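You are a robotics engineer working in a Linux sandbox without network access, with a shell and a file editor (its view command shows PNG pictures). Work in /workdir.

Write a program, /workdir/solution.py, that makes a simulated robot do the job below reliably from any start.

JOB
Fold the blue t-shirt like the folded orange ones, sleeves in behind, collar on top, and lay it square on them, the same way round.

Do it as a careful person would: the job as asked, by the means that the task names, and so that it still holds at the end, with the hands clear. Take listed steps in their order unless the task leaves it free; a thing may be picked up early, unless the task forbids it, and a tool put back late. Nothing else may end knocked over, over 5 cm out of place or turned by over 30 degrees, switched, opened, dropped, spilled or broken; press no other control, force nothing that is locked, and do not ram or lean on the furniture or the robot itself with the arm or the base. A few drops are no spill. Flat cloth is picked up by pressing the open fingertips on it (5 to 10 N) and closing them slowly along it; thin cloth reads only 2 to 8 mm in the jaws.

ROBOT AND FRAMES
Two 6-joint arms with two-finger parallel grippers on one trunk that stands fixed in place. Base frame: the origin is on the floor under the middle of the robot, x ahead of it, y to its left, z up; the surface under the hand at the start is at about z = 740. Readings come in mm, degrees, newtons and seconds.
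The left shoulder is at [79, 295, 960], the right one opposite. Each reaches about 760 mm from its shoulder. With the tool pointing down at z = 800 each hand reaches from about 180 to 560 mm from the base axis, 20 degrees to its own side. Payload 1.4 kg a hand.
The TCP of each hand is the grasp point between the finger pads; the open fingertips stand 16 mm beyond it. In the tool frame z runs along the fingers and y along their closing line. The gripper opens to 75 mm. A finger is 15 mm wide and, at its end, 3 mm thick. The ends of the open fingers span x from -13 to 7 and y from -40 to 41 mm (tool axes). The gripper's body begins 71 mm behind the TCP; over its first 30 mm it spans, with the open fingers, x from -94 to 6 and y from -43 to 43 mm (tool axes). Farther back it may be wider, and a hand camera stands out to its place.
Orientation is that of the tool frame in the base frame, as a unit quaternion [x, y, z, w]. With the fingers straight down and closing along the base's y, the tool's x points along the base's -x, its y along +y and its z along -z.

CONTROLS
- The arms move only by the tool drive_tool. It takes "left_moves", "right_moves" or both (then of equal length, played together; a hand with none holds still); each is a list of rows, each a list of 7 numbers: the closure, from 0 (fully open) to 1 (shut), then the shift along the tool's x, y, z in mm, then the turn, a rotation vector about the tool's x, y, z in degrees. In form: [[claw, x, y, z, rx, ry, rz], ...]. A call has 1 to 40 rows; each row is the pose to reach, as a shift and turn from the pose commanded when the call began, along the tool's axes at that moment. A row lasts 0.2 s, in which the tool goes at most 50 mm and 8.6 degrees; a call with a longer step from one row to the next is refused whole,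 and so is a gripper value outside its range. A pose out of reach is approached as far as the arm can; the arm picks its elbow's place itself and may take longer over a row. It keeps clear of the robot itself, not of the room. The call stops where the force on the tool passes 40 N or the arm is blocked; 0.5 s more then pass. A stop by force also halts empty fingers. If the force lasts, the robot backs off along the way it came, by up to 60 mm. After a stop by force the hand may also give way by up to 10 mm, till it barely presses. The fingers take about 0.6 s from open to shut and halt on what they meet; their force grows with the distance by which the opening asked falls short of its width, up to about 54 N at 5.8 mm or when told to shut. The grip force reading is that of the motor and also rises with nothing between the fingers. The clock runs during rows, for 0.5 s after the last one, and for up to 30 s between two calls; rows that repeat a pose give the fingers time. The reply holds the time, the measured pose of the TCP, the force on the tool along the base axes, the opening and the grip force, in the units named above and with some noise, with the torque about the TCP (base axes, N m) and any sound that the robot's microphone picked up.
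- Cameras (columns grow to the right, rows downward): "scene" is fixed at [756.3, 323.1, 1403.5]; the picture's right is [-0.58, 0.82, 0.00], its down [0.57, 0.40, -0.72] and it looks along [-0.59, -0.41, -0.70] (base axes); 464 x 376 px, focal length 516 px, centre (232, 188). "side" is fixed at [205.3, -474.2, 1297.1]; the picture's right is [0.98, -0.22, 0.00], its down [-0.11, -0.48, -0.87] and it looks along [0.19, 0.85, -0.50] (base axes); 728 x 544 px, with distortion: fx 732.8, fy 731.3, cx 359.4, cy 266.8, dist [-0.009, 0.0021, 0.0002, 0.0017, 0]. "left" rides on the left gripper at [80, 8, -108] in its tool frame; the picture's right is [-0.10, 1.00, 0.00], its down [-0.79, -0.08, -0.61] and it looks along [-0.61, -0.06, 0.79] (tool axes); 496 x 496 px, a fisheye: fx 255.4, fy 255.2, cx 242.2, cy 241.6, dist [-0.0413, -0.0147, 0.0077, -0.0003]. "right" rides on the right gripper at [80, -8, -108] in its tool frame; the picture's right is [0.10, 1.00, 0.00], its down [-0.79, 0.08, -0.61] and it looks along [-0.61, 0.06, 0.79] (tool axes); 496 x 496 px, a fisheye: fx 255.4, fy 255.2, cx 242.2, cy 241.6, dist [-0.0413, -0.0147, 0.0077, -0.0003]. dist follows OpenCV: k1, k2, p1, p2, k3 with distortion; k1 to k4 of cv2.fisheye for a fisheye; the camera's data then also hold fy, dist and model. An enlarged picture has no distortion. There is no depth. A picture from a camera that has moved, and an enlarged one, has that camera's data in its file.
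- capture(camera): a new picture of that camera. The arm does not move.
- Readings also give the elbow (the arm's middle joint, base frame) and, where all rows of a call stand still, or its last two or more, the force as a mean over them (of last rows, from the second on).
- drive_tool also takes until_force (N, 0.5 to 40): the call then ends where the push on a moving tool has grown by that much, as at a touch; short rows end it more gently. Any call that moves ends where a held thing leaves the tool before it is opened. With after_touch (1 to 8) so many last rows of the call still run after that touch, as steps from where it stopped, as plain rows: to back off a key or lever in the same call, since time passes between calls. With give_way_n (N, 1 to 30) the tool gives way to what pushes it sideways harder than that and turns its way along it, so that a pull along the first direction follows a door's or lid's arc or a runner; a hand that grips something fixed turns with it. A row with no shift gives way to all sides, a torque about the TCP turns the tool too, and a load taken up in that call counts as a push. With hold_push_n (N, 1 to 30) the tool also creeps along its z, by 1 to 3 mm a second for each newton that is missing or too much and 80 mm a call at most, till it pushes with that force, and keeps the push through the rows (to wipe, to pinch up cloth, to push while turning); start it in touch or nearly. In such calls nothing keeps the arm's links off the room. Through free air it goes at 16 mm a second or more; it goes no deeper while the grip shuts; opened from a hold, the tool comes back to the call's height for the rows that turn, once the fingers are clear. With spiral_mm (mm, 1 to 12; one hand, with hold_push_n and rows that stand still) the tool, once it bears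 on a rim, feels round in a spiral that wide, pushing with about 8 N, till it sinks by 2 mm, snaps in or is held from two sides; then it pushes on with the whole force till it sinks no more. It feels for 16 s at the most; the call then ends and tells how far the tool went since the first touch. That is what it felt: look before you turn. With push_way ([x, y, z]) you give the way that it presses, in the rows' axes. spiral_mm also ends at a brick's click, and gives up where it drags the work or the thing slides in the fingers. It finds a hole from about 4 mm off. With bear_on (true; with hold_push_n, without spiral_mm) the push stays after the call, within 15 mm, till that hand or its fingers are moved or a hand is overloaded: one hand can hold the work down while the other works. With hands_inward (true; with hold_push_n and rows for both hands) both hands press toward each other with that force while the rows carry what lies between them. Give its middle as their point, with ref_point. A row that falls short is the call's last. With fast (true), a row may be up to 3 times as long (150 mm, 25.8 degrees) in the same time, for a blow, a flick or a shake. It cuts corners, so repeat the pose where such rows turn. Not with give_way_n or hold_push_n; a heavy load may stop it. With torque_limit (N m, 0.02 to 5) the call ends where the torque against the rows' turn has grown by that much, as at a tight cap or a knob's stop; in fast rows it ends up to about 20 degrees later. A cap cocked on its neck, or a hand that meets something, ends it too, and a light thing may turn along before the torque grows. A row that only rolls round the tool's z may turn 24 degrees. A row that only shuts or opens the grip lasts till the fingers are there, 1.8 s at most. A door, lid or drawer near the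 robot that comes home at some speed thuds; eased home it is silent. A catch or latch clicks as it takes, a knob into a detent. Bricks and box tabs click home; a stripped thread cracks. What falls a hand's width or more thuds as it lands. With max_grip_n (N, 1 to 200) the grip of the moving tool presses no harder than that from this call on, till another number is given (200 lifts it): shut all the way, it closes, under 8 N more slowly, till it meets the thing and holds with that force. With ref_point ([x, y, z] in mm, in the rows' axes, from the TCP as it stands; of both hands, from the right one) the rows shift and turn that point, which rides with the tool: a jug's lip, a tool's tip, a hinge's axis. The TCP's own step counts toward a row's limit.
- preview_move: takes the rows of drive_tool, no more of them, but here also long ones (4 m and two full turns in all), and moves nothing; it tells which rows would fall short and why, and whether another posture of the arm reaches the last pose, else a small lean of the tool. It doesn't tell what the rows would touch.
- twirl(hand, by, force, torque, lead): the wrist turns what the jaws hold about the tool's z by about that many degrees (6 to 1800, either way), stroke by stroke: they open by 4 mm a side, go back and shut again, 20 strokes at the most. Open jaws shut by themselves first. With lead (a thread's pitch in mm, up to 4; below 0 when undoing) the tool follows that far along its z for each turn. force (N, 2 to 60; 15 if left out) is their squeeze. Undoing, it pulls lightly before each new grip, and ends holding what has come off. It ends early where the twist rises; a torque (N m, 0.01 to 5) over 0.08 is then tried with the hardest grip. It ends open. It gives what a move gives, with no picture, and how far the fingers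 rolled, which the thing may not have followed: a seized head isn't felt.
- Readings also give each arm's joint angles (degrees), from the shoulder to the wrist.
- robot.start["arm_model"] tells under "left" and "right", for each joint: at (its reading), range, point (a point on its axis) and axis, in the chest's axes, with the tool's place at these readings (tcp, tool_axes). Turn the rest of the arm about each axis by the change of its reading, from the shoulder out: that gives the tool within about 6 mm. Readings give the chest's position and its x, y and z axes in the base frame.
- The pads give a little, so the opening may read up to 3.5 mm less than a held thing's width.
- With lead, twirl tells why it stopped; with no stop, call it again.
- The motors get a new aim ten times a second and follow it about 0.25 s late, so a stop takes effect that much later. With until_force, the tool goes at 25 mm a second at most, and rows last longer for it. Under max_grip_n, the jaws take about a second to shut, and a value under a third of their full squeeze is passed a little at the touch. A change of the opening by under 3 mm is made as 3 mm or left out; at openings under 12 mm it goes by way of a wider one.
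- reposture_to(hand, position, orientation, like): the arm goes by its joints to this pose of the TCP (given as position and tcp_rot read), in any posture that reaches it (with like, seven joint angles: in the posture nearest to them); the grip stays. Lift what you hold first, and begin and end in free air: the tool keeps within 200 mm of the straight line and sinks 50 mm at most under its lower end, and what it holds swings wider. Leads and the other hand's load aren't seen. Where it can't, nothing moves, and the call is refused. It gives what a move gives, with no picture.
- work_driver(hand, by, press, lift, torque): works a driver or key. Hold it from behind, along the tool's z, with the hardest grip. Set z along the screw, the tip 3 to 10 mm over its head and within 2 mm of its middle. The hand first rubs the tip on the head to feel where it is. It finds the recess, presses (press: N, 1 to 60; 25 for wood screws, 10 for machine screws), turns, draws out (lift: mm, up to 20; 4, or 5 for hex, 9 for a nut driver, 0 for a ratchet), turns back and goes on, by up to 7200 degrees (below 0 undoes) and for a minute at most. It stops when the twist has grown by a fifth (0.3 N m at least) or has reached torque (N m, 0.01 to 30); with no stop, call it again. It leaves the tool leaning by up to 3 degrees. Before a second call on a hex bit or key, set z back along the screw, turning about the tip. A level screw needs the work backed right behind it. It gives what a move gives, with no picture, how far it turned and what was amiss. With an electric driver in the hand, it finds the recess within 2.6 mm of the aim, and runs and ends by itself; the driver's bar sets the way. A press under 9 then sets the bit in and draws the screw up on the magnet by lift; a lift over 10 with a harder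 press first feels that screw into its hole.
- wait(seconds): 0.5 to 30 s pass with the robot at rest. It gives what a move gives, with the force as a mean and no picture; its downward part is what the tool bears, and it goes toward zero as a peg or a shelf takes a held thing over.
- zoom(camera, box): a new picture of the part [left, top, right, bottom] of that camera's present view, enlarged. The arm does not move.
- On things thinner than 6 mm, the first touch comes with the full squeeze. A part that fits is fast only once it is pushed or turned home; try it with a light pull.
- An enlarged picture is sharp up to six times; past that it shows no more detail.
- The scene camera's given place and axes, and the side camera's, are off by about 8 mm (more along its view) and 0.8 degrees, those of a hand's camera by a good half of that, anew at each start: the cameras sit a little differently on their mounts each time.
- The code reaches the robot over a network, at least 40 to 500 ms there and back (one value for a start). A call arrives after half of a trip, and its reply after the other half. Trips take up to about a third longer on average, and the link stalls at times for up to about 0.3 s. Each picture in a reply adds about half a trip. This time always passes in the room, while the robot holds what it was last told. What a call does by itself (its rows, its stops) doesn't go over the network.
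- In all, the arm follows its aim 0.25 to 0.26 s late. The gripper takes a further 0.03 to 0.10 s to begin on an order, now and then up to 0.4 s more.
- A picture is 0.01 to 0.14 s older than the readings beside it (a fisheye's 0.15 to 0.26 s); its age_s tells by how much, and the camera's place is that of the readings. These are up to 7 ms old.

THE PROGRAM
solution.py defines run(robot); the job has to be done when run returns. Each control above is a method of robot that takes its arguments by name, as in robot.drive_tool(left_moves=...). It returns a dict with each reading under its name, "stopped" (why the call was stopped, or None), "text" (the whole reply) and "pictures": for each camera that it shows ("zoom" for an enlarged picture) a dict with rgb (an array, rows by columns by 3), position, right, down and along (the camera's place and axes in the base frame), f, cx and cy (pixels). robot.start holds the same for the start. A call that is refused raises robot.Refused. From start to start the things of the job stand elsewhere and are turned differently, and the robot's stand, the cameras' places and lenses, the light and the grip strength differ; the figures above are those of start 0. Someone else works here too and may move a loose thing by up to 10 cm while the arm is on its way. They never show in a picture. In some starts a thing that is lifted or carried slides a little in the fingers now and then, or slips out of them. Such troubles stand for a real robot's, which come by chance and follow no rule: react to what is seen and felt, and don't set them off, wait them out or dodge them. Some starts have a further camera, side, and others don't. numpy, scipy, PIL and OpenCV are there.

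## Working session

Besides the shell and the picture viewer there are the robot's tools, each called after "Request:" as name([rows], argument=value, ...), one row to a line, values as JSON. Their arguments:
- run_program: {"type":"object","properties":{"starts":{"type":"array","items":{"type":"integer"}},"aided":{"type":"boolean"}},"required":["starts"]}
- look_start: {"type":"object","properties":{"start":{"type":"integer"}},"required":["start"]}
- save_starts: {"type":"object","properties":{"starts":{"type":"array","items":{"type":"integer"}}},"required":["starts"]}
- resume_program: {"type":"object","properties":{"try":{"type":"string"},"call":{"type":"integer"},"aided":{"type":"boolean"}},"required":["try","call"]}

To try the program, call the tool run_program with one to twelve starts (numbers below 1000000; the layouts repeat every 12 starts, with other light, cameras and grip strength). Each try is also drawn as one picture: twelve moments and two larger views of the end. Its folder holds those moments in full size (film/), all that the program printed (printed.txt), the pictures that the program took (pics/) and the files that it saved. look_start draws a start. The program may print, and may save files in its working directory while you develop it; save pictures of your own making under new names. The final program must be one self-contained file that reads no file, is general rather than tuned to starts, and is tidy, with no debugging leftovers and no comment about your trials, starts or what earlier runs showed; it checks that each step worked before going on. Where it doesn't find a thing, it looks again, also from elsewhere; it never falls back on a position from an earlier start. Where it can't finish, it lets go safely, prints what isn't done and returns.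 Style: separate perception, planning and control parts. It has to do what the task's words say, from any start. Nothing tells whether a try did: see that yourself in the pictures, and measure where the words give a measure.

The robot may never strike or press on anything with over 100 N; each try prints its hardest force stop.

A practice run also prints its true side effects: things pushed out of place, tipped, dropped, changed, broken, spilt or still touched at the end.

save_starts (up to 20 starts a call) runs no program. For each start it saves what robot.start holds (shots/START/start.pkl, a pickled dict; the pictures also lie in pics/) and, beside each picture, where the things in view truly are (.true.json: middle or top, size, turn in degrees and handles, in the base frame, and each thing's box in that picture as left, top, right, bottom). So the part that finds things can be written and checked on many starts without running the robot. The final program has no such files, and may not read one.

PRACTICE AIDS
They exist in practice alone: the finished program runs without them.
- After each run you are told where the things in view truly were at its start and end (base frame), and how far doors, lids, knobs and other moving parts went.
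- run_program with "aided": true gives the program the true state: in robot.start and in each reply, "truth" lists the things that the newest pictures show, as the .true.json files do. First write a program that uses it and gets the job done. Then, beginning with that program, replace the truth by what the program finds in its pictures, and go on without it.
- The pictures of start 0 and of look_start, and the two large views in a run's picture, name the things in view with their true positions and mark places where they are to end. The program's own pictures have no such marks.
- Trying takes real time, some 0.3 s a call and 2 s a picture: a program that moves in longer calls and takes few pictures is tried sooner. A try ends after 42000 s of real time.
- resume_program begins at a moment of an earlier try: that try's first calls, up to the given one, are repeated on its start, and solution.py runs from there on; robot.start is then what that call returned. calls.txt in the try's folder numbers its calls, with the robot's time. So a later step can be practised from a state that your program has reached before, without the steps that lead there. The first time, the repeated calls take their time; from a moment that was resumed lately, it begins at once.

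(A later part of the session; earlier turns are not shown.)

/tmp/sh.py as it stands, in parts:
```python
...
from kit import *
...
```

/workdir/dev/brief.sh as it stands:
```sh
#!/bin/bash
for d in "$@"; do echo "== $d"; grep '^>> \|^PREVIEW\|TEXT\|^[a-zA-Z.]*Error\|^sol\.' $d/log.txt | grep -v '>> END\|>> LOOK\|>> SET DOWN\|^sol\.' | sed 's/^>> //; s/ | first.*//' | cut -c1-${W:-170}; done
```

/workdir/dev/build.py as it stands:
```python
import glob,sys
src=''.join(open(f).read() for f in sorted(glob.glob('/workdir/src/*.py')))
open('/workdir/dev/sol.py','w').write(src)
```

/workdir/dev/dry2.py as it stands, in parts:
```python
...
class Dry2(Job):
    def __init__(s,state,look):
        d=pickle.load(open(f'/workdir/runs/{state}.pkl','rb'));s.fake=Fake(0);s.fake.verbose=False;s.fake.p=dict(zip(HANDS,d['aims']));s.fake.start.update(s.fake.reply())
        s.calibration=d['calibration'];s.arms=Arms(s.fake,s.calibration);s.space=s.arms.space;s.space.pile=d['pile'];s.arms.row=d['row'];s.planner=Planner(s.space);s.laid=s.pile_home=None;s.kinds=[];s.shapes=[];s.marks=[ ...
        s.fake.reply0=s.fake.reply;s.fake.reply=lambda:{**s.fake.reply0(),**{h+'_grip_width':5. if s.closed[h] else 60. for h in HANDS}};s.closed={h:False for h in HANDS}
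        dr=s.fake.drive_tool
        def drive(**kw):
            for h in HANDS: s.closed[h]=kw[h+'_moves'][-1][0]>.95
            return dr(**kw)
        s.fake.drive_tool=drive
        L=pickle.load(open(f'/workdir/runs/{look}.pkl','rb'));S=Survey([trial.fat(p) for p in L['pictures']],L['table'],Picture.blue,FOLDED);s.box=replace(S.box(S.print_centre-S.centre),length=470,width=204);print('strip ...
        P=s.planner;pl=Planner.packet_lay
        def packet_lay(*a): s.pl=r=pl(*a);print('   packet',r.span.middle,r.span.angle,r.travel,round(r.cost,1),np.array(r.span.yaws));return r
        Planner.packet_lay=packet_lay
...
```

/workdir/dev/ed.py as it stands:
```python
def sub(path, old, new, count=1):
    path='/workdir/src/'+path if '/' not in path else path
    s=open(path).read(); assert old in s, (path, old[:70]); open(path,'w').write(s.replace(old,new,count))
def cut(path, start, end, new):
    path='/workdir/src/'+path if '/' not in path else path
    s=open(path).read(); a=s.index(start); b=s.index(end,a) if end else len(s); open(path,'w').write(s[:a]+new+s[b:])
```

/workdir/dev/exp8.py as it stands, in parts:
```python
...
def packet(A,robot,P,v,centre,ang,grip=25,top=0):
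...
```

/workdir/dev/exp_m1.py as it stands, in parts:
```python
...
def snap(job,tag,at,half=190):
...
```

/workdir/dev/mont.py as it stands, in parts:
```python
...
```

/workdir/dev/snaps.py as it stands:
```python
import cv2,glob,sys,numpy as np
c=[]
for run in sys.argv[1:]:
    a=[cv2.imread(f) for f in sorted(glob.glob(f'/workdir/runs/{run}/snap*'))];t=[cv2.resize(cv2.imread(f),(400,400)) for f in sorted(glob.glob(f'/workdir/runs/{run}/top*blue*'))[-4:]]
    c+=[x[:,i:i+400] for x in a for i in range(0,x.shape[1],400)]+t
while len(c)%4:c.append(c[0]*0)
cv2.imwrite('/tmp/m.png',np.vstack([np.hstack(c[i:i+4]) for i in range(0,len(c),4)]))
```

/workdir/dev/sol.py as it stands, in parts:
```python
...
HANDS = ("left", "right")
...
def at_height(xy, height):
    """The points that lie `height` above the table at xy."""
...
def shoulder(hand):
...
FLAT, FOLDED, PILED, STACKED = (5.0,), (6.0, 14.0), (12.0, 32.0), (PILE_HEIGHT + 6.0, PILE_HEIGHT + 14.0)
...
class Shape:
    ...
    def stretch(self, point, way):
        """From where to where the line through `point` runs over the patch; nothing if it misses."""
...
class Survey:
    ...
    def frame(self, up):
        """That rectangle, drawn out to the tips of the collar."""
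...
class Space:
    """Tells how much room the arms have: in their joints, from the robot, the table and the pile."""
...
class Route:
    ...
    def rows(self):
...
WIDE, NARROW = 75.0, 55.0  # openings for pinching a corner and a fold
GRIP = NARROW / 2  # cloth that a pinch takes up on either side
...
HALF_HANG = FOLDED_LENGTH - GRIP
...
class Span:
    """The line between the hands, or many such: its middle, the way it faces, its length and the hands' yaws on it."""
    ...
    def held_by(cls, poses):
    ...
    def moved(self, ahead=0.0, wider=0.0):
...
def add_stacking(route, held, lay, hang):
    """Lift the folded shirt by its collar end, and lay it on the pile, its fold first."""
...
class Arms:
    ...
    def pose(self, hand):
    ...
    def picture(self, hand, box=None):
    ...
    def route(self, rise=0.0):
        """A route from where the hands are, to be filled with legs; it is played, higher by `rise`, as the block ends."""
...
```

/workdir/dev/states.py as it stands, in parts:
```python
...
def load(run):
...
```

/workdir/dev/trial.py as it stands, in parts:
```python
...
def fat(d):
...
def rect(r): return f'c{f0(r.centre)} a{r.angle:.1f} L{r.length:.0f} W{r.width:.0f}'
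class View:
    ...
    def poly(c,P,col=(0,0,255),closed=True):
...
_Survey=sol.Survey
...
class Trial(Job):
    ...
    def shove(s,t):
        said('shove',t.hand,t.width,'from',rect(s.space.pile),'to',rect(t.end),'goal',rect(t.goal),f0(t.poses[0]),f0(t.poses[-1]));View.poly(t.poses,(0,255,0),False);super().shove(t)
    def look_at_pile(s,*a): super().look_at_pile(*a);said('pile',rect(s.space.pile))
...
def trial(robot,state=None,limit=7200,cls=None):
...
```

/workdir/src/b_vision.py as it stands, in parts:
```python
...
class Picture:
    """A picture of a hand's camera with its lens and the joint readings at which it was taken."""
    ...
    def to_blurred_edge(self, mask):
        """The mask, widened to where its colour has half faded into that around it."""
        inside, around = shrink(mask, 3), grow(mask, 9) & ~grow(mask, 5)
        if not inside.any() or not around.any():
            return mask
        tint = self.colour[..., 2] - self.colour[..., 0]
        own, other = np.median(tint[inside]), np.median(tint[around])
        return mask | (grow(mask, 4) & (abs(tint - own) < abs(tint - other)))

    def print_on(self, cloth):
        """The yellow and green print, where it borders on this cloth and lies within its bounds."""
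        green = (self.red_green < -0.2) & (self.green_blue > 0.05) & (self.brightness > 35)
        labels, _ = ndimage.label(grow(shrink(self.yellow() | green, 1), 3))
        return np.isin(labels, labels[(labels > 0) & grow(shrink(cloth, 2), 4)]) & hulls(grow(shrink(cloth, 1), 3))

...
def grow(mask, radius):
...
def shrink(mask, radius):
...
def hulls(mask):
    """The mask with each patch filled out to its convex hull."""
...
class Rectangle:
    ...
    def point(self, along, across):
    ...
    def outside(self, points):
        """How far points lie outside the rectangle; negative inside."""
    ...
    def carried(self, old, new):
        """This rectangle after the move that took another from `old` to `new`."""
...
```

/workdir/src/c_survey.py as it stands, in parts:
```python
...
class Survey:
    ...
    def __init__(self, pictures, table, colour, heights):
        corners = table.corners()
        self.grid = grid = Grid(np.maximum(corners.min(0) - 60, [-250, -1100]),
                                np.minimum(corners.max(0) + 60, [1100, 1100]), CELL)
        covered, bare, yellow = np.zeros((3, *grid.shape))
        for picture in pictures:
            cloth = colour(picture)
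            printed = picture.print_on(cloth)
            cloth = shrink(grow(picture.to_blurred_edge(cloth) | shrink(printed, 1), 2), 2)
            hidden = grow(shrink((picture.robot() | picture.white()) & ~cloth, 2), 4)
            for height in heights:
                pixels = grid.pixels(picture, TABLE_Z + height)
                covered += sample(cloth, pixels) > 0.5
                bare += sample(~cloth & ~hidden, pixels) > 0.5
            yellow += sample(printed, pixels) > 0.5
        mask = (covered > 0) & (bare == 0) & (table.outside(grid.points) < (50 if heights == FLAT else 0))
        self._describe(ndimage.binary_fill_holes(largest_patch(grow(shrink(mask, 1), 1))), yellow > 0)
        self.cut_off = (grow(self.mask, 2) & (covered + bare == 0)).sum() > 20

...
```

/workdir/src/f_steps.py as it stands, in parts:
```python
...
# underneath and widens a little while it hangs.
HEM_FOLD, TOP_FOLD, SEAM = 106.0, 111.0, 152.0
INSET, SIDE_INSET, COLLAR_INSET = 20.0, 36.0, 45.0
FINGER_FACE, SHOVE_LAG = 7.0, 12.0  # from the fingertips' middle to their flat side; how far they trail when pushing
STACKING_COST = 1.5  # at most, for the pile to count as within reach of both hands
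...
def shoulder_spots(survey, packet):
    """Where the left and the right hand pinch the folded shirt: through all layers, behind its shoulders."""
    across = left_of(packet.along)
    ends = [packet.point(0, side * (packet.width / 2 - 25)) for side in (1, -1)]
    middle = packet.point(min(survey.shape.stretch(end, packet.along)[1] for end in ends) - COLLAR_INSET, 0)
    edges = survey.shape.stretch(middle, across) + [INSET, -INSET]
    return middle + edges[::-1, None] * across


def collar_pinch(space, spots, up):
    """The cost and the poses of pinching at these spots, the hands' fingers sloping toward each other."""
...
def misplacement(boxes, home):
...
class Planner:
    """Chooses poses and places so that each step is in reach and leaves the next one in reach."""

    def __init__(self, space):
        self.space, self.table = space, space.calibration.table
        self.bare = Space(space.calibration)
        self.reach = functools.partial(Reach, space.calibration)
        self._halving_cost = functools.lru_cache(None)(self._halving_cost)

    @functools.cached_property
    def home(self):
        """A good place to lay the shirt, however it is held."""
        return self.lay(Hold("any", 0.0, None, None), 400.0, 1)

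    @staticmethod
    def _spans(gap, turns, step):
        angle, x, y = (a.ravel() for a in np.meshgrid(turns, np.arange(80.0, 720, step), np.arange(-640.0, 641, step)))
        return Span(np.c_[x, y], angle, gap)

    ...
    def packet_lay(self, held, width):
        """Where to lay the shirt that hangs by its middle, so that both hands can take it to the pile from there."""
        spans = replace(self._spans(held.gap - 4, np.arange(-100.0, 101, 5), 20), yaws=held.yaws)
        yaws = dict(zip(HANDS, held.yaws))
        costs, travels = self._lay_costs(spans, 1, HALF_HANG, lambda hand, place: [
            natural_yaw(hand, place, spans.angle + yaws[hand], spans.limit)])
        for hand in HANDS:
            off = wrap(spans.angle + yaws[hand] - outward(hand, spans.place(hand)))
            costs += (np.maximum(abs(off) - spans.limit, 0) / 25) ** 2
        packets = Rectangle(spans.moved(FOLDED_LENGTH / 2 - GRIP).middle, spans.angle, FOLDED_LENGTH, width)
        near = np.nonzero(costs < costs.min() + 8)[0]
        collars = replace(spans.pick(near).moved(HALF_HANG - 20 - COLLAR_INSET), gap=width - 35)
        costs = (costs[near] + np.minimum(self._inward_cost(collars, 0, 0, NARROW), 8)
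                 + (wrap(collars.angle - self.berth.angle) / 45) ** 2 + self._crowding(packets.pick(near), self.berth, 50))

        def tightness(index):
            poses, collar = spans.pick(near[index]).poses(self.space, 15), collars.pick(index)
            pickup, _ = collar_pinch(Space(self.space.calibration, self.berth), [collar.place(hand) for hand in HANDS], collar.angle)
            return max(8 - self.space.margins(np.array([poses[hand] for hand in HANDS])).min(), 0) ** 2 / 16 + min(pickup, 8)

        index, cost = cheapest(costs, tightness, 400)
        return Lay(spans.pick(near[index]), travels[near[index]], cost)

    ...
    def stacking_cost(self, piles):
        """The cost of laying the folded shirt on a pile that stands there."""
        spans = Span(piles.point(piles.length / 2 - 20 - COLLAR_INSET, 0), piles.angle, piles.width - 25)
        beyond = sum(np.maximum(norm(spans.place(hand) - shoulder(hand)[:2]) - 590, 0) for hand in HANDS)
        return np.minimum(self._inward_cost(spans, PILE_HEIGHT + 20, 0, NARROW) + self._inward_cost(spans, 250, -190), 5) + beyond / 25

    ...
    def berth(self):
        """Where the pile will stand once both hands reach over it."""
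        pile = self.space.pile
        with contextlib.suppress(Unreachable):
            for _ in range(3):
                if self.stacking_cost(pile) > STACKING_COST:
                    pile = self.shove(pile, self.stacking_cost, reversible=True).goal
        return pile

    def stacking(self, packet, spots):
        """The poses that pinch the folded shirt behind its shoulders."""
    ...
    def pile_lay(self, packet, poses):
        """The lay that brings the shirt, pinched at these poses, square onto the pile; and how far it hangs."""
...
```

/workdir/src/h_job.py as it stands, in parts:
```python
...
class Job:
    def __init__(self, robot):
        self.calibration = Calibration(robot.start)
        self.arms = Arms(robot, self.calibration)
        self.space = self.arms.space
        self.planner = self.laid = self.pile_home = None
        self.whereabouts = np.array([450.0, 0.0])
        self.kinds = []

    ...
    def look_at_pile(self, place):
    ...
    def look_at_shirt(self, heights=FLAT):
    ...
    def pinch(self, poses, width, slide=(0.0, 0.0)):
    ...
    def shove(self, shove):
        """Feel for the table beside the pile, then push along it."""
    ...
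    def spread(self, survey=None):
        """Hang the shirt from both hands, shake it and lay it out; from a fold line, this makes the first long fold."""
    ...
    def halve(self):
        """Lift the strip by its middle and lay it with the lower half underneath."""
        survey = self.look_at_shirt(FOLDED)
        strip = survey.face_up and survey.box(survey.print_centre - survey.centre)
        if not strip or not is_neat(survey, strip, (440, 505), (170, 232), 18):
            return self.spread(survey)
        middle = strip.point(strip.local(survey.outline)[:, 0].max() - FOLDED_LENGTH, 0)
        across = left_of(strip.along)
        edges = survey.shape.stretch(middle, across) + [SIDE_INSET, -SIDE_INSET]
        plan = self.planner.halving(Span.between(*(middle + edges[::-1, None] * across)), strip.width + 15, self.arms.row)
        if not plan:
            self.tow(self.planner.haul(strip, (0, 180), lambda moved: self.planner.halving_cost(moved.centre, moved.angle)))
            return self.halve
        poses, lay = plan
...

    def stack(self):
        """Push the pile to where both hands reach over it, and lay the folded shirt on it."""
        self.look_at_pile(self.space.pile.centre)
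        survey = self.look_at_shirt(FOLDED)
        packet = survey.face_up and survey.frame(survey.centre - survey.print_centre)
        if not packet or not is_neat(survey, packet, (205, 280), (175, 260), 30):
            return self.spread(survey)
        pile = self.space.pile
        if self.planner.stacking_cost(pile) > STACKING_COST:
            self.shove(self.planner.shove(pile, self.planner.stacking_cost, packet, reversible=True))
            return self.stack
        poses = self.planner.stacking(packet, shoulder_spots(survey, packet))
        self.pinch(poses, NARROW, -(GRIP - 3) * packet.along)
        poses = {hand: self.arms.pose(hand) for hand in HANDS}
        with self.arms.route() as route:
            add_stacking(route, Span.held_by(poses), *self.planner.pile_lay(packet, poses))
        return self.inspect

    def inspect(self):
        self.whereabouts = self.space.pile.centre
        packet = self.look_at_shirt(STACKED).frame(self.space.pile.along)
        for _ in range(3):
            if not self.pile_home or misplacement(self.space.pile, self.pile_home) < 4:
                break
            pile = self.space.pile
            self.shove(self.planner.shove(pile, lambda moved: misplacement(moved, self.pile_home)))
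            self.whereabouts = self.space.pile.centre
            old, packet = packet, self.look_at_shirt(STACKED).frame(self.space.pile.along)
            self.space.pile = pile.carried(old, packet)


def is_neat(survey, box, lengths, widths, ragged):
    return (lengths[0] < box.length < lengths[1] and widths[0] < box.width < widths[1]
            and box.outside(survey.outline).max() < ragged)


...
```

View /tmp/m.png

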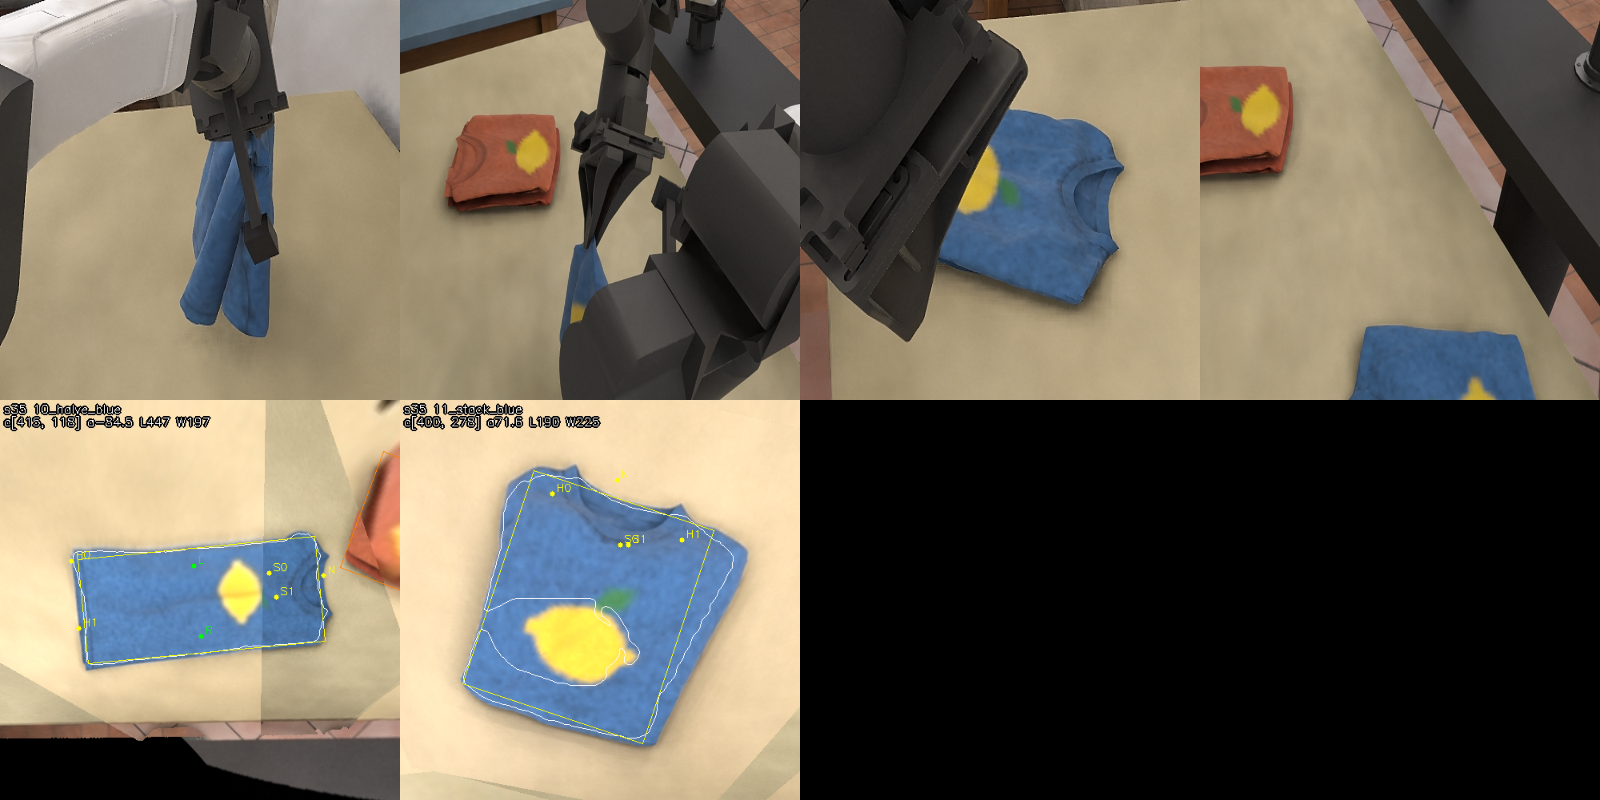

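```bash
cd /workdir
grep 'drive' runs/022_start35/log.txt | sed -n '9,40p' | cut -c1-170; python3 dev/rows.py 022_start35 225; ls runs/024_start35/state*; python3 dev/mont.py /tmp/m.png 4 400 $(ls runs/024_start35/shot_* | tail -4)
```

```text
#159 drive_tool t=237.5 real=2/200 rows=16 {'fast': True} L [278, 360, 1125] F[0, 0, -2] w39.5 R [513, -428, 753] F[1, 1, 7] w74.9 
#161 drive_tool t=242.8 real=6/206 rows=22 {'fast': False} L [278, 360, 1114] F[2, 0, 2] w39.5 R [565, -171, 877] F[16, 2, 0] w75.0 
#163 drive_tool t=245.4 real=1/207 rows=9 {'fast': True} L [285, 277, 1125] F[0, 1, -2] w39.5 R [368, -144, 1099] F[0, 0, 1] w75.0 
#167 drive_tool t=247.8 real=1/210 rows=4 {'fast': True} L [285, 278, 1125] F[0, 1, -1] w39.5 R [249, -186, 1122] F[0, 0, 1] w75.0 
#173 drive_tool t=255.4 real=2/220 rows=13 {'fast': True} L [561, 104, 756] F[3, -1, 6] w0.0 R [268, -365, 1122] F[0, 0, -3] w75.0 
#175 drive_tool t=258.8 real=3/223 rows=12 {'fast': False} L [561, 50, 879] F[14, -6, 1] w0.0 R [267, -365, 1113] F[2, 1, 2] w75.0 
#177 drive_tool t=261.0 real=1/224 rows=7 {'fast': True} L [286, 278, 1127] F[-1, -1, -1] w0.0 R [350, -178, 1135] F[-2, -2, -3] w75.0 
#181 drive_tool t=263.5 real=1/227 rows=4 {'fast': True} L [286, 277, 1126] F[-1, -1, -2] w0.0 R [247, -186, 1122] F[1, -1, 0] w75.0 
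#187 drive_tool t=272.3 real=2/238 rows=15 {'fast': True} L [277, 360, 1126] F[0, -1, -2] w0.0 R [561, -227, 754] F[8, 0, 9] w75.0 
#189 drive_tool t=275.5 real=3/241 rows=12 {'fast': False} L [278, 361, 1115] F[1, 1, 2] w0.0 R [546, -184, 875] F[-1, 0, -2] w75.0 
#191 drive_tool t=277.9 real=1/243 rows=8 {'fast': True} L [285, 277, 1125] F[0, 0, 1] w0.0 R [368, -150, 1097] F[0, 0, 1] w75.0 
#195 drive_tool t=280.4 real=1/246 rows=4 {'fast': True} L [286, 276, 1125] F[0, 0, -1] w0.0 R [247, -187, 1127] F[-1, -1, 0] w75.0 
#201 drive_tool t=289.5 real=2/258 rows=13 {'fast': True} L [552, 88, 756] F[-11, 4, 8] w0.0 R [267, -364, 1124] F[-1, 1, -2] w75.0 
#203 drive_tool t=292.8 real=2/261 rows=12 {'fast': False} L [557, 55, 877] F[-12, 6, -2] w0.0 R [267, -364, 1112] F[1, -1, 1] w75.0 
#205 drive_tool t=295.0 real=1/262 rows=7 {'fast': True} L [285, 276, 1132] F[-1, 0, 1] w0.0 R [348, -176, 1136] F[-1, -2, -3] w75.0 
#209 drive_tool t=297.4 real=1/265 rows=4 {'fast': True} L [284, 277, 1129] F[0, -2, 0] w0.0 R [246, -186, 1123] F[3, -1, 4] w75.0 
#215 drive_tool t=304.6 real=35/304 rows=20 {'fast': True} L [520, 354, 764] F[3, 0, 6] w7.4 R [444, 123, 762] F[3, 3, 7] w4.1 
#217 drive_tool t=312.5 real=78/386 rows=35 {'fast': True} L [590, 90, 916] F[3, -1, 0] w39.7 R [618, -190, 912] F[17, 4, 3] w40.3 
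#219 drive_tool t=314.7 real=1/387 rows=7 {'fast': True} L [246, 175, 1129] F[-1, 1, -2] w39.7 R [348, -174, 1135] F[-1, -1, -2] w40.3 
#223 drive_tool t=321.1 real=4/396 rows=15 {'fast': True} L [546, 78, 758] F[3, 0, 7] w0.0 R [267, -365, 1124] F[0, -1, 0] w40.3 
#225 drive_tool t=323.1 real=10/407 rows=16 {'fast': True} L [559, 23, 765] F[0, 0, 0] w0.0 R [267, -365, 1113] F[0, 0, -1] w40.3 stopped in row 7 (left hand): the force 
    self._drive(moves, bool(fast), aims, rows[len(moves[0]) - 1])
  File "/workdir/dev/sol.py", line 1729, in _drive
#227 drive_tool t=324.9 real=14/422 rows=5 {'fast': False} L [557, 25, 889] F[0, 0, -4] w75.0 R [267, -365, 1114] F[0, -1, -2] w75.0 
#229 drive_tool t=327.4 real=12/435 rows=9 {'fast': True} L [254, 172, 1131] F[0, 2, 1] w75.0 R [339, -231, 1094] F[-2, -1, -2] w75.0 
#233 drive_tool t=334.3 real=23/464 rows=14 {'fast': True} L [283, 360, 1128] F[-1, 0, -2] w75.0 R [536, -24, 806] F[5, 6, 16] w0.0 
#235 drive_tool t=337.9 real=40/506 rows=14 {'fast': False} L [283, 359, 1128] F[0, 1, 1] w75.0 R [558, -101, 893] F[-4, -1, -3] w0.0 
#237 drive_tool t=340.1 real=3/511 rows=7 {'fast': True} L [252, 175, 1130] F[-1, 0, 1] w75.0 R [345, -259, 1100] F[-1, 0, -3] w0.0 
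#241 drive_tool t=346.6 real=18/534 rows=15 {'fast': True} L [397, -137, 769] F[0, 0, 9] w0.0 R [268, -364, 1125] F[1, 1, 0] w0.0 
#243 drive_tool t=349.8 real=31/567 rows=12 {'fast': False} L [437, -129, 890] F[9, -14, 1] w0.0 R [267, -364, 1122] F[0, 0, 1] w0.0 
#245 drive_tool t=352.4 real=1/568 rows=9 {'fast': True} L [252, 173, 1131] F[1, -3, 2] w0.0 R [368, -241, 1136] F[-1, 0, -2] w0.0 
#249 drive_tool t=356.6 real=1/574 rows=3 {'fast': False} L [256, 171, 1134] F[0, -2, 0] w75.0 R [368, -241, 1136] F[0, 0, 1] w75.0 
call 225 True stopped in row 7 (left hand): the force on the tool passed its limit at 40 N (the readings are from after the stop); the commanded pose is now the measured one
1 [577.  61. 777.  79. -16. -43.] [ 280. -358. 1099.  -15.   30.   -0.] gap 607 55
2 [573.  46. 778.  79. -16. -43.] [ 280. -358. 1099.  -15.   30.   -0.] gap 594 54
3 [570.  30. 779.  79. -16. -43.] [ 280. -358. 1099.  -15.   30.   -0.] gap 581 53
4 [572.  12. 780.  77. -15. -43.] [ 280. -358. 1099.  -15.   30.   -0.] gap 569 52
5 [574.  -6. 782.  76. -15. -43.] [ 280. -358. 1099.  -15.   30.   -0.] gap 558 50
6 [575. -25. 784.  74. -15. -44.] [ 280. -358. 1099.  -15.   30.   -0.] gap 546 48
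7 [577. -43. 786.  72. -14. -44.] [ 280. -358. 1099.  -15.   30.   -0.] gap 535 47
8 [578. -61. 787.  71. -14. -44.] [ 280. -358. 1099.  -15.   30.   -0.] gap 524 45
9 [579. -80. 789.  69. -14. -44.] [ 280. -358. 1099.  -15.   30.   -0.] gap 513 43
10 [579. -80. 789.  69. -14. -44.] [ 280. -358. 1099.  -15.   30.   -0.] gap 513 43
11 [579. -80. 789.  69. -14. -44.] [ 280. -358. 1099.  -15.   30.   -0.] gap 513 43
12 [585. -65. 793.  69. -14. -44.] [ 280. -358. 1099.  -15.   30.   -0.] gap 522 44
13 [590. -49. 798.  69. -14. -44.] [ 280. -358. 1099.  -15.   30.   -0.] gap 532 45
14 [585. -46. 838.  69. -12. -40.] [ 280. -358. 1099.  -15.   30.   -0.] gap 509 46
15 [579. -43. 877.  69.  -9. -37.] [ 280. -358. 1099.  -15.   30.   -0.] gap 488 46
16 [574. -40. 917.  69.  -7. -33.] [ 280. -358. 1099.  -15.   30.   -0.] gap 470 47
end [558.  23. 741.  76. -11. -37.] [ 280. -359. 1098.  -15.   30.   -0.] 593
runs/024_start35/state_137_halve.pkl
runs/024_start35/state_153_stack.pkl
```

View /tmp/m.png

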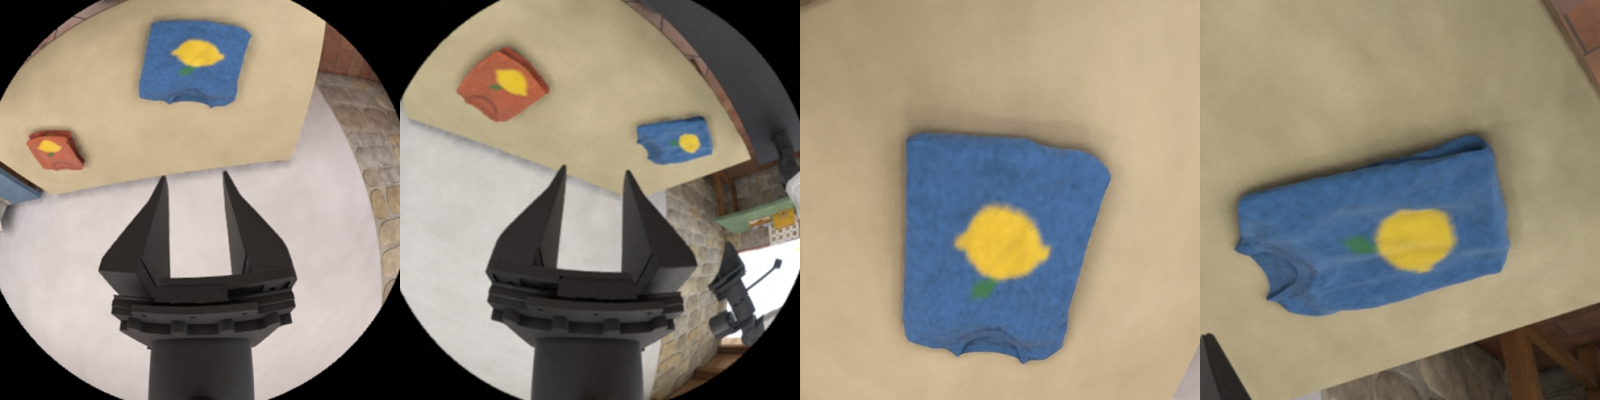

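```bash
cd /workdir/dev; python3 - <<'E'
from ed import *
sub('b_vision.py',"return mask | (grow(mask, 4) & (abs","return mask | (grow(hulls(mask), 4) & (abs")
sub('f_steps.py',"""    @functools.cached_property
    def berth(self):""",'''    def berthing(self, pile, garment=None):
        """The push toward where both hands reach over the pile, even if it ends a little off."""
        def cost(piles):
            return sum(self.stacking_cost(replace(piles, centre=piles.point(8, 8 * side), angle=piles.angle + 5 * side))
                       for side in (1, -1)) / 2

        return self.shove(pile, cost, garment, reversible=True)

    @functools.cached_property
    def berth(self):''')
sub('f_steps.py',"pile = self.shove(pile, self.stacking_cost, reversible=True).goal","pile = self.berthing(pile).goal")
sub('f_steps.py',"piles.angle, piles.width - 25)","piles.angle, piles.width + 15 - 2 * SIDE_INSET)")
sub('f_steps.py',"shoulder(hand)[:2]) - 590, 0)","shoulder(hand)[:2]) - 610, 0)")
sub('f_steps.py',"edges = survey.shape.stretch(middle, across) + [INSET, -INSET]","edges = survey.shape.stretch(middle, across) + [SIDE_INSET, -SIDE_INSET]")
sub('f_steps.py',"20.0, 36.0, 45.0","20.0, 32.0, 45.0")
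sub('f_steps.py',"= 106.0, 111.0, 152.0","= 102.0, 106.0, 152.0")
sub('f_steps.py',"moved(HALF_HANG - 20 - COLLAR_INSET), gap=width - 35)","moved(HALF_HANG - 10 - COLLAR_INSET), gap=width - 2 * SIDE_INSET - 15)\n        crowded = Space(self.space.calibration, replace(self.berth, length=self.berth.length + 40, width=self.berth.width + 40))")
sub('f_steps.py',"collar_pinch(Space(self.space.calibration, self.berth),","collar_pinch(crowded,")
sub('f_steps.py',"ends = [packet.point(0, side * (packet.width / 2 - 25)) for side in (1, -1)]","ends = [packet.point(0, side * (packet.width / 2 - SIDE_INSET)) for side in (1, -1)]")
cut('h_job.py',"    def stack(self):","def is_neat",'''    def stack(self):
        """Push the pile to where both hands reach over it, and lay the folded shirt on it."""
        survey = self.look_at_shirt(FOLDED)
        packet = survey.face_up and survey.frame(survey.centre - survey.print_centre)
        if not packet or not is_neat(survey, packet, (205, 280), (175, 260), 30):
            return self.spread(survey)
        for _ in range(8):
            self.look_at_pile(self.space.pile.centre)
            if self.planner.stacking_cost(self.space.pile) <= STACKING_COST:
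                break
            self.shove(self.planner.berthing(self.space.pile, packet))
        poses = self.planner.stacking(packet, shoulder_spots(survey, packet))
        self.pinch(poses, NARROW, -(GRIP - 3) * packet.along)
        poses = {hand: self.arms.pose(hand) for hand in HANDS}
        with self.arms.route() as route:
            add_stacking(route, Span.held_by(poses), *self.planner.pile_lay(packet, poses))
        return self.inspect

    def look_at_stack(self):
        """See the shirt on the pile; the pile under it has moved as the shirt has."""
        self.whereabouts = self.space.pile.centre
        packet = self.look_at_shirt(STACKED).frame(self.space.pile.along)
        self.stacked = self.stacked or (self.space.pile, packet)
        self.space.pile = self.stacked[0].carried(self.stacked[1], packet)
        return packet

    def inspect(self):
        self.look_at_stack()
        if not self.pile_home or misplacement(self.space.pile, self.pile_home) < 4:
            return None
        self.shove(self.planner.shove(self.space.pile, lambda moved: misplacement(moved, self.pile_home)))
        return self.inspect


''')
sub('h_job.py',"self.planner = self.laid = self.pile_home = None","self.planner = self.laid = self.pile_home = self.stacked = None")
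sub('/workdir/dev/dry2.py',"s.laid=s.pile_home=None","s.laid=s.pile_home=s.stacked=None")
sub('/workdir/dev/trial.py',"View.poly(t.poses,(0,255,0),False);super().shove(t)","View.poly(t.poses,(0,255,0),False);super().shove(t)")
E
cd ..; python3 dev/build.py; cat > /tmp/seg.py <<'E'
import sys,glob;sys.path.insert(0,'/workdir/dev')
from trial import *
import trial
L=pickle.load(open('/workdir/runs/024_start35/look_11_stack_blue.pkl','rb'));P=[fat(p) for p in L['pictures']]
S=trial._Survey(P,L['table'],Picture.blue,FOLDED);f=S.frame(S.centre-S.print_centre);print(S.area,S.print_area,rect(f),f.outside(S.outline).min(),f.outside(S.outline).max(),shoulder_spots(S,f))
E
cd /tmp; python3 /tmp/seg.py; cd /workdir; (python3 dev/dry2.py 35 > /tmp/a.txt 2>&1 & python3 /tmp/sh.py 24 30 33 > /tmp/b.txt 2>&1; wait); cat /tmp/a.txt /tmp/b.txt
```

```text
39200.0 1537.5 c[402, 285] a71.6 L206 W225 -101.12361775338454 29.02012338433542 [[334.  355.5]
 [501.9 299.6]]
strip c[406, 122] a-83.5 L470 W204
   packet [320. 300.] -25.0 238.5 2.4 [ 80. 100.]
      pinch [475. 134.  -4.   0.] [335. 119.  16.  30.]
   shove right 75.0 c[512, -47] a7.5 L232 W201
      pinch [ 502.  296. -105.   20.] [441. 163.  65.  30.]
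   shove left 0.0 c[533, -152] a-0.2 L232 W201
   shove left 0.0 c[541, -210] a-2.8 L232 W201
   shove right 0.0 c[547, -274] a-10.3 L232 W201
  time 23 sim 76
layout 0 pile [ 535.5 -314. ] -2 cost 10.8
    right 0.0 -> [ 498.6 -163.9] 13 cost -7.9 0.0 [ 562.3 -423.7  740.   -91.6  -12.    10. ] [ 561.8 -330.6  740.   -83.1  -12.    10. ] 6
   back right 75.0 -> [ 535.5 -314. ] -2 cost -142.6 0.0 [463.6 -60.3 740.  103.2  -8.   -0. ] [ 531.5 -216.7  740.    87.3   -8.    -0. ] 7
layout 6 pile [ 530.  -458.8] -15 cost 15.9
    right 0.0 -> [ 474.2 -180.8] 6 cost -12.3 0.0 [ 540.7 -575.1  740.  -104.8  -12.    22. ] [ 546.8 -466.1  740.   -97.2  -12.    22. ] 7
   back right 75.0 -> [ 530.  -458.8] -15 cost -478.9 0.0 [435.1 -74.5 740.   95.6 -14.   -0. ] [ 532.4 -357.5  740.    74.3  -14.    -0. ] 9
layout 9 pile [ 488.6 -359.9] -26 cost 12.5
    right 75.0 -> [ 496.9 -147.7] 5 cost -9.3 0.0 [ 475.  -476.1  740.  -115.6  -14.     0. ] [ 545.  -241.4  740.   -83.1  -14.     0. ] 7
   back right 0.0 -> [ 507.1 -254.4] -10 cost -275.5 70.9 [496.1 -36.6 740.   95.2 -12.  -22. ] [ 538.3 -159.9  740.    78.   -12.   -22. ] 8
   back right 0.0 -> [ 484.4 -356.7] -23 cost -68.1 0.3 [ 539.  -147.6  740.    79.8  -12.   -22. ] [ 537.1 -272.1  740.    65.8  -12.   -22. ] 9
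```

```bash
cd /workdir; cat dev/masks.py; python3 dev/masks.py /tmp/m.png runs/024_start35/look_11_stack_blue.pkl
```

```text
import sys;sys.path.insert(0,'/workdir/dev')
from trial import *
rows=[]
for f in sys.argv[2:]:
    d=pickle.load(open(f,'rb'));col=Picture.orange if 'orange' in f else Picture.blue;ims=[]
    for p in map(fat,d['pictures']):
        im=p.rgb[...,::-1].copy();c=col(p);pr=p.print_on(c);cl=shrink(grow(p.to_blurred_edge(c)|shrink(pr,1),2),2);hid=grow(shrink((p.robot()|p.white())&~cl,2),4)
        for m,k in((c,(0,255,0)),(cl,(255,255,255)),(hid,(255,0,255))): cv2.drawContours(im,cv2.findContours(m.astype(np.uint8),cv2.RETR_LIST,cv2.CHAIN_APPROX_NONE)[0],-1,k,1)
        ims.append(cv2.resize(im,(400,400)))
    while len(ims)<4: ims.append(ims[0]*0)
    rows.append(np.hstack(ims))
cv2.imwrite(sys.argv[1],np.vstack(rows))
```

View /tmp/m.png

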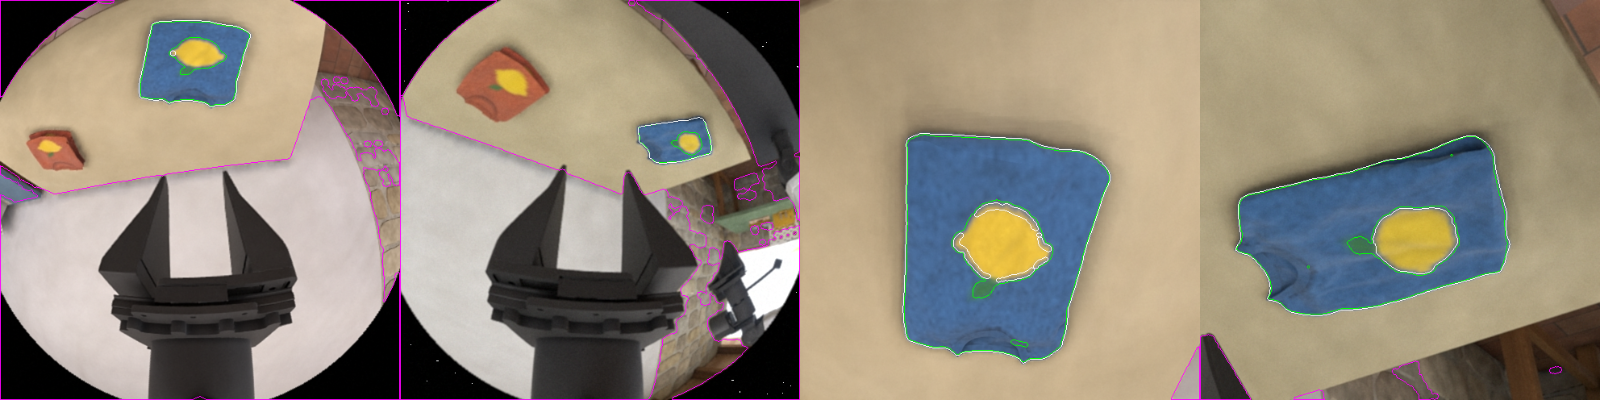

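```bash
cd /workdir/dev; python3 - <<'E'
from ed import *
sub('b_vision.py',"labels[(labels > 0) & grow(shrink(cloth, 2), 4)]","labels[(labels > 0) & grow(shrink(cloth, 2), 9)]")
sub('c_survey.py',"cloth = shrink(grow(picture.to_blurred_edge(cloth) | shrink(printed, 1), 2), 2)","cloth = ndimage.binary_fill_holes(shrink(grow(picture.to_blurred_edge(cloth) | printed, 3), 3))")
E
cd ..; python3 dev/build.py; cd /tmp; python3 /tmp/seg.py; cd /workdir; cat > solution.py <<'E'
import sys
sys.path.insert(0,'/workdir/dev')
def run(robot):
    import trial,exp_m3
    trial.trial(robot,state='024_start35/state_153_stack',limit=1,cls=exp_m3.M3)
E
cat > dev/exp_m3.py <<'E'
from exp_m1 import *
class M3(Trial):
    fixed={}
    def inspect(s):
        snap(s,'stack',at_height(s.space.pile.centre,30),170);return Trial.inspect(s)
    def pinch(s,poses,*a):
        super().pinch(poses,*a);snap(s,'pinch',np.mean(list(poses.values()),0)[:3],170)
E
```

```text
48575.0 8700.0 c[400, 273] a-18.4 L237 W209 -14.087273740840459 15.30180564834653 [[487.8 331.4]
 [434.8 171.9]]
```

Request:
resume_program(try="024_start35", call=153, aided=true)

```text
start 35: the program ran to its end; ended at 305 s after 50 calls; force stops 2, the hardest at 46 N; side effects: ct pile was pushed out of place; picture: runs/025_start35/film.png
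truly, at the start (base frame, mm): blue t-shirt middle [500.0, 82.0, 766.0], its own corners (two of the hem, then the upper outer ends) [[446.0, 57.0, 746.0], [470.0, 105.0, 742.0], [511.0, 49.0, 741.0], [493.0, 228.0, 747.0]], the middle of its top edge [539.0, 122.0, 742.0], 20% lying open; folded orange t-shirt middle [569.0, -292.0, 771.0], turned -111.0 degrees
truly, at the end (base frame, mm): blue t-shirt middle [505.0, -6.0, 785.0], its own corners (two of the hem, then the upper outer ends) [[622.0, 45.0, 790.0], [424.0, 100.0, 742.0], [529.0, -145.0, 741.0], [577.0, 13.0, 782.0]], the middle of its top edge [649.0, -7.0, 783.0], 37% lying open; folded orange t-shirt middle [551.0, -24.0, 771.0], turned -91.0 degrees; folded orange t-shirt middle [549.0, -23.0, 750.0], turned -93.0 degrees
3 steps ['>> TIMEOUT\n']
```

```bash
cd /workdir; W=230 dev/brief.sh runs/025_start35; python3 dev/snaps.py 025_start35
```

```text
== runs/025_start35
STEP stack call 153 t 229.3
box c[396, 276] a-17.9 L229 W209 ragged 16 -14
frame c[400, 275] a-17.9 L236 W209
truth [('blue t-s', [406, 279, 753], None, None), ('folded o', [572, -286, 771], -111.0, 0), ('folded o', [571, -280, 750], -114.0, 0)]
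pile c[550, -277] a-20.7 L232 W201
shove right 75.0 from c[550, -277] a-20.7 L232 W201 to c[507, -7] a-1.0 L232 W201 goal c[507, -7] a-1.0 L232 W201 [556, -394, 740, -111, -14, 0] [549, -103, 740, -90, -14, 0]
truth [('blue t-s', [406, 279, 753], None, None), ('folded o', [550, -17, 771], -90.0, 0)]
pile c[530, -13] a0.0 L232 W200
pinch ('l', [487, 333, -108, 0], 'err', [8, -3, 2], 6.0) ('r', [435, 172, 52, 30], 'err', [8, 2, 3], 3.2)
SNAP pinch HH 141 SS 14 [[504.0, 318.0, 748.0], [473.0, 181.0, 753.0], [467.0, 241.0, 745.0], [468.0, 231.0, 755.0]] [516.0, 254.0, 742.0]
pile lay [603, -13] -1 165 196
SNAP stack HH 210 SS 171 [[621.0, 47.0, 790.0], [423.0, 99.0, 742.0], [529.0, -145.0, 741.0], [575.0, 15.0, 782.0]] [646.0, -4.0, 783.0]
STEP inspect call 181 t 276.6
truth [('blue t-s', [504, 0, 785], None, None), ('folded o', [550, -17, 771], -90.0, 0), ('folded o', [548, -14, 750], -92.0, 0)]
box c[485, -14] a-7.2 L268 W245 ragged 22 -41
frame c[496, -16] a-7.2 L290 W245
shove left 0.0 from c[530, -13] a0.0 L232 W200 to c[539, -94] a-3.9 L232 W200 goal c[539, -257] a-11.7 L232 W200 [524, 94, 740, 81, -12, -35] [542, 1, 740, 73, -12, -35]
    TEXT stops so far: 1, the hardest at 40 N | stopped in row 4 (left hand): the force on the tool passed its limit at 40 N (the readings are from after the stop); the commanded pose is now the measured one
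PRINT inspect: stopped in row 4 (left hand): the force on the tool passed its limit at 40 N (the readings are from after the stop); the commanded pose is now the measured one
    TEXT stops so far: 1, the hardest at 40 N
SNAP stack HH 210 SS 171 [[621.0, 47.0, 790.0], [423.0, 99.0, 742.0], [529.0, -145.0, 741.0], [575.0, 15.0, 782.0]] [646.0, -4.0, 783.0]
STEP inspect call 193 t 290.4
    TEXT stops so far: 1, the hardest at 40 N
truth [('blue t-s', [504, 0, 785], None, None), ('folded o', [550, -17, 771], -90.0, 0), ('folded o', [548, -14, 750], -92.0, 0)]
box c[483, -14] a-7.7 L267 W249 ragged 25 -41
frame c[495, -15] a-7.7 L290 W249
shove left 0.0 from c[529, -13] a-0.5 L232 W200 to c[539, -97] a-2.5 L232 W200 goal c[549, -267] a-6.6 L232 W200 [520, 95, 740, 81, -12, -35] [535, -2, 740, 73, -12, -35]
    TEXT stops so far: 1, the hardest at 40 N
    TEXT stops so far: 2, the hardest at 46 N | stopped in row 6 (left hand): the force on the tool passed its limit at 46 N (the readings are from after the stop); the commanded pose is now the measured one
PRINT inspect: stopped in row 6 (left hand): the force on the tool passed its limit at 46 N (the readings are from after the stop); the commanded pose is now the measured one
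    TEXT stops so far: 2, the hardest at 46 N
TIMEOUT
```

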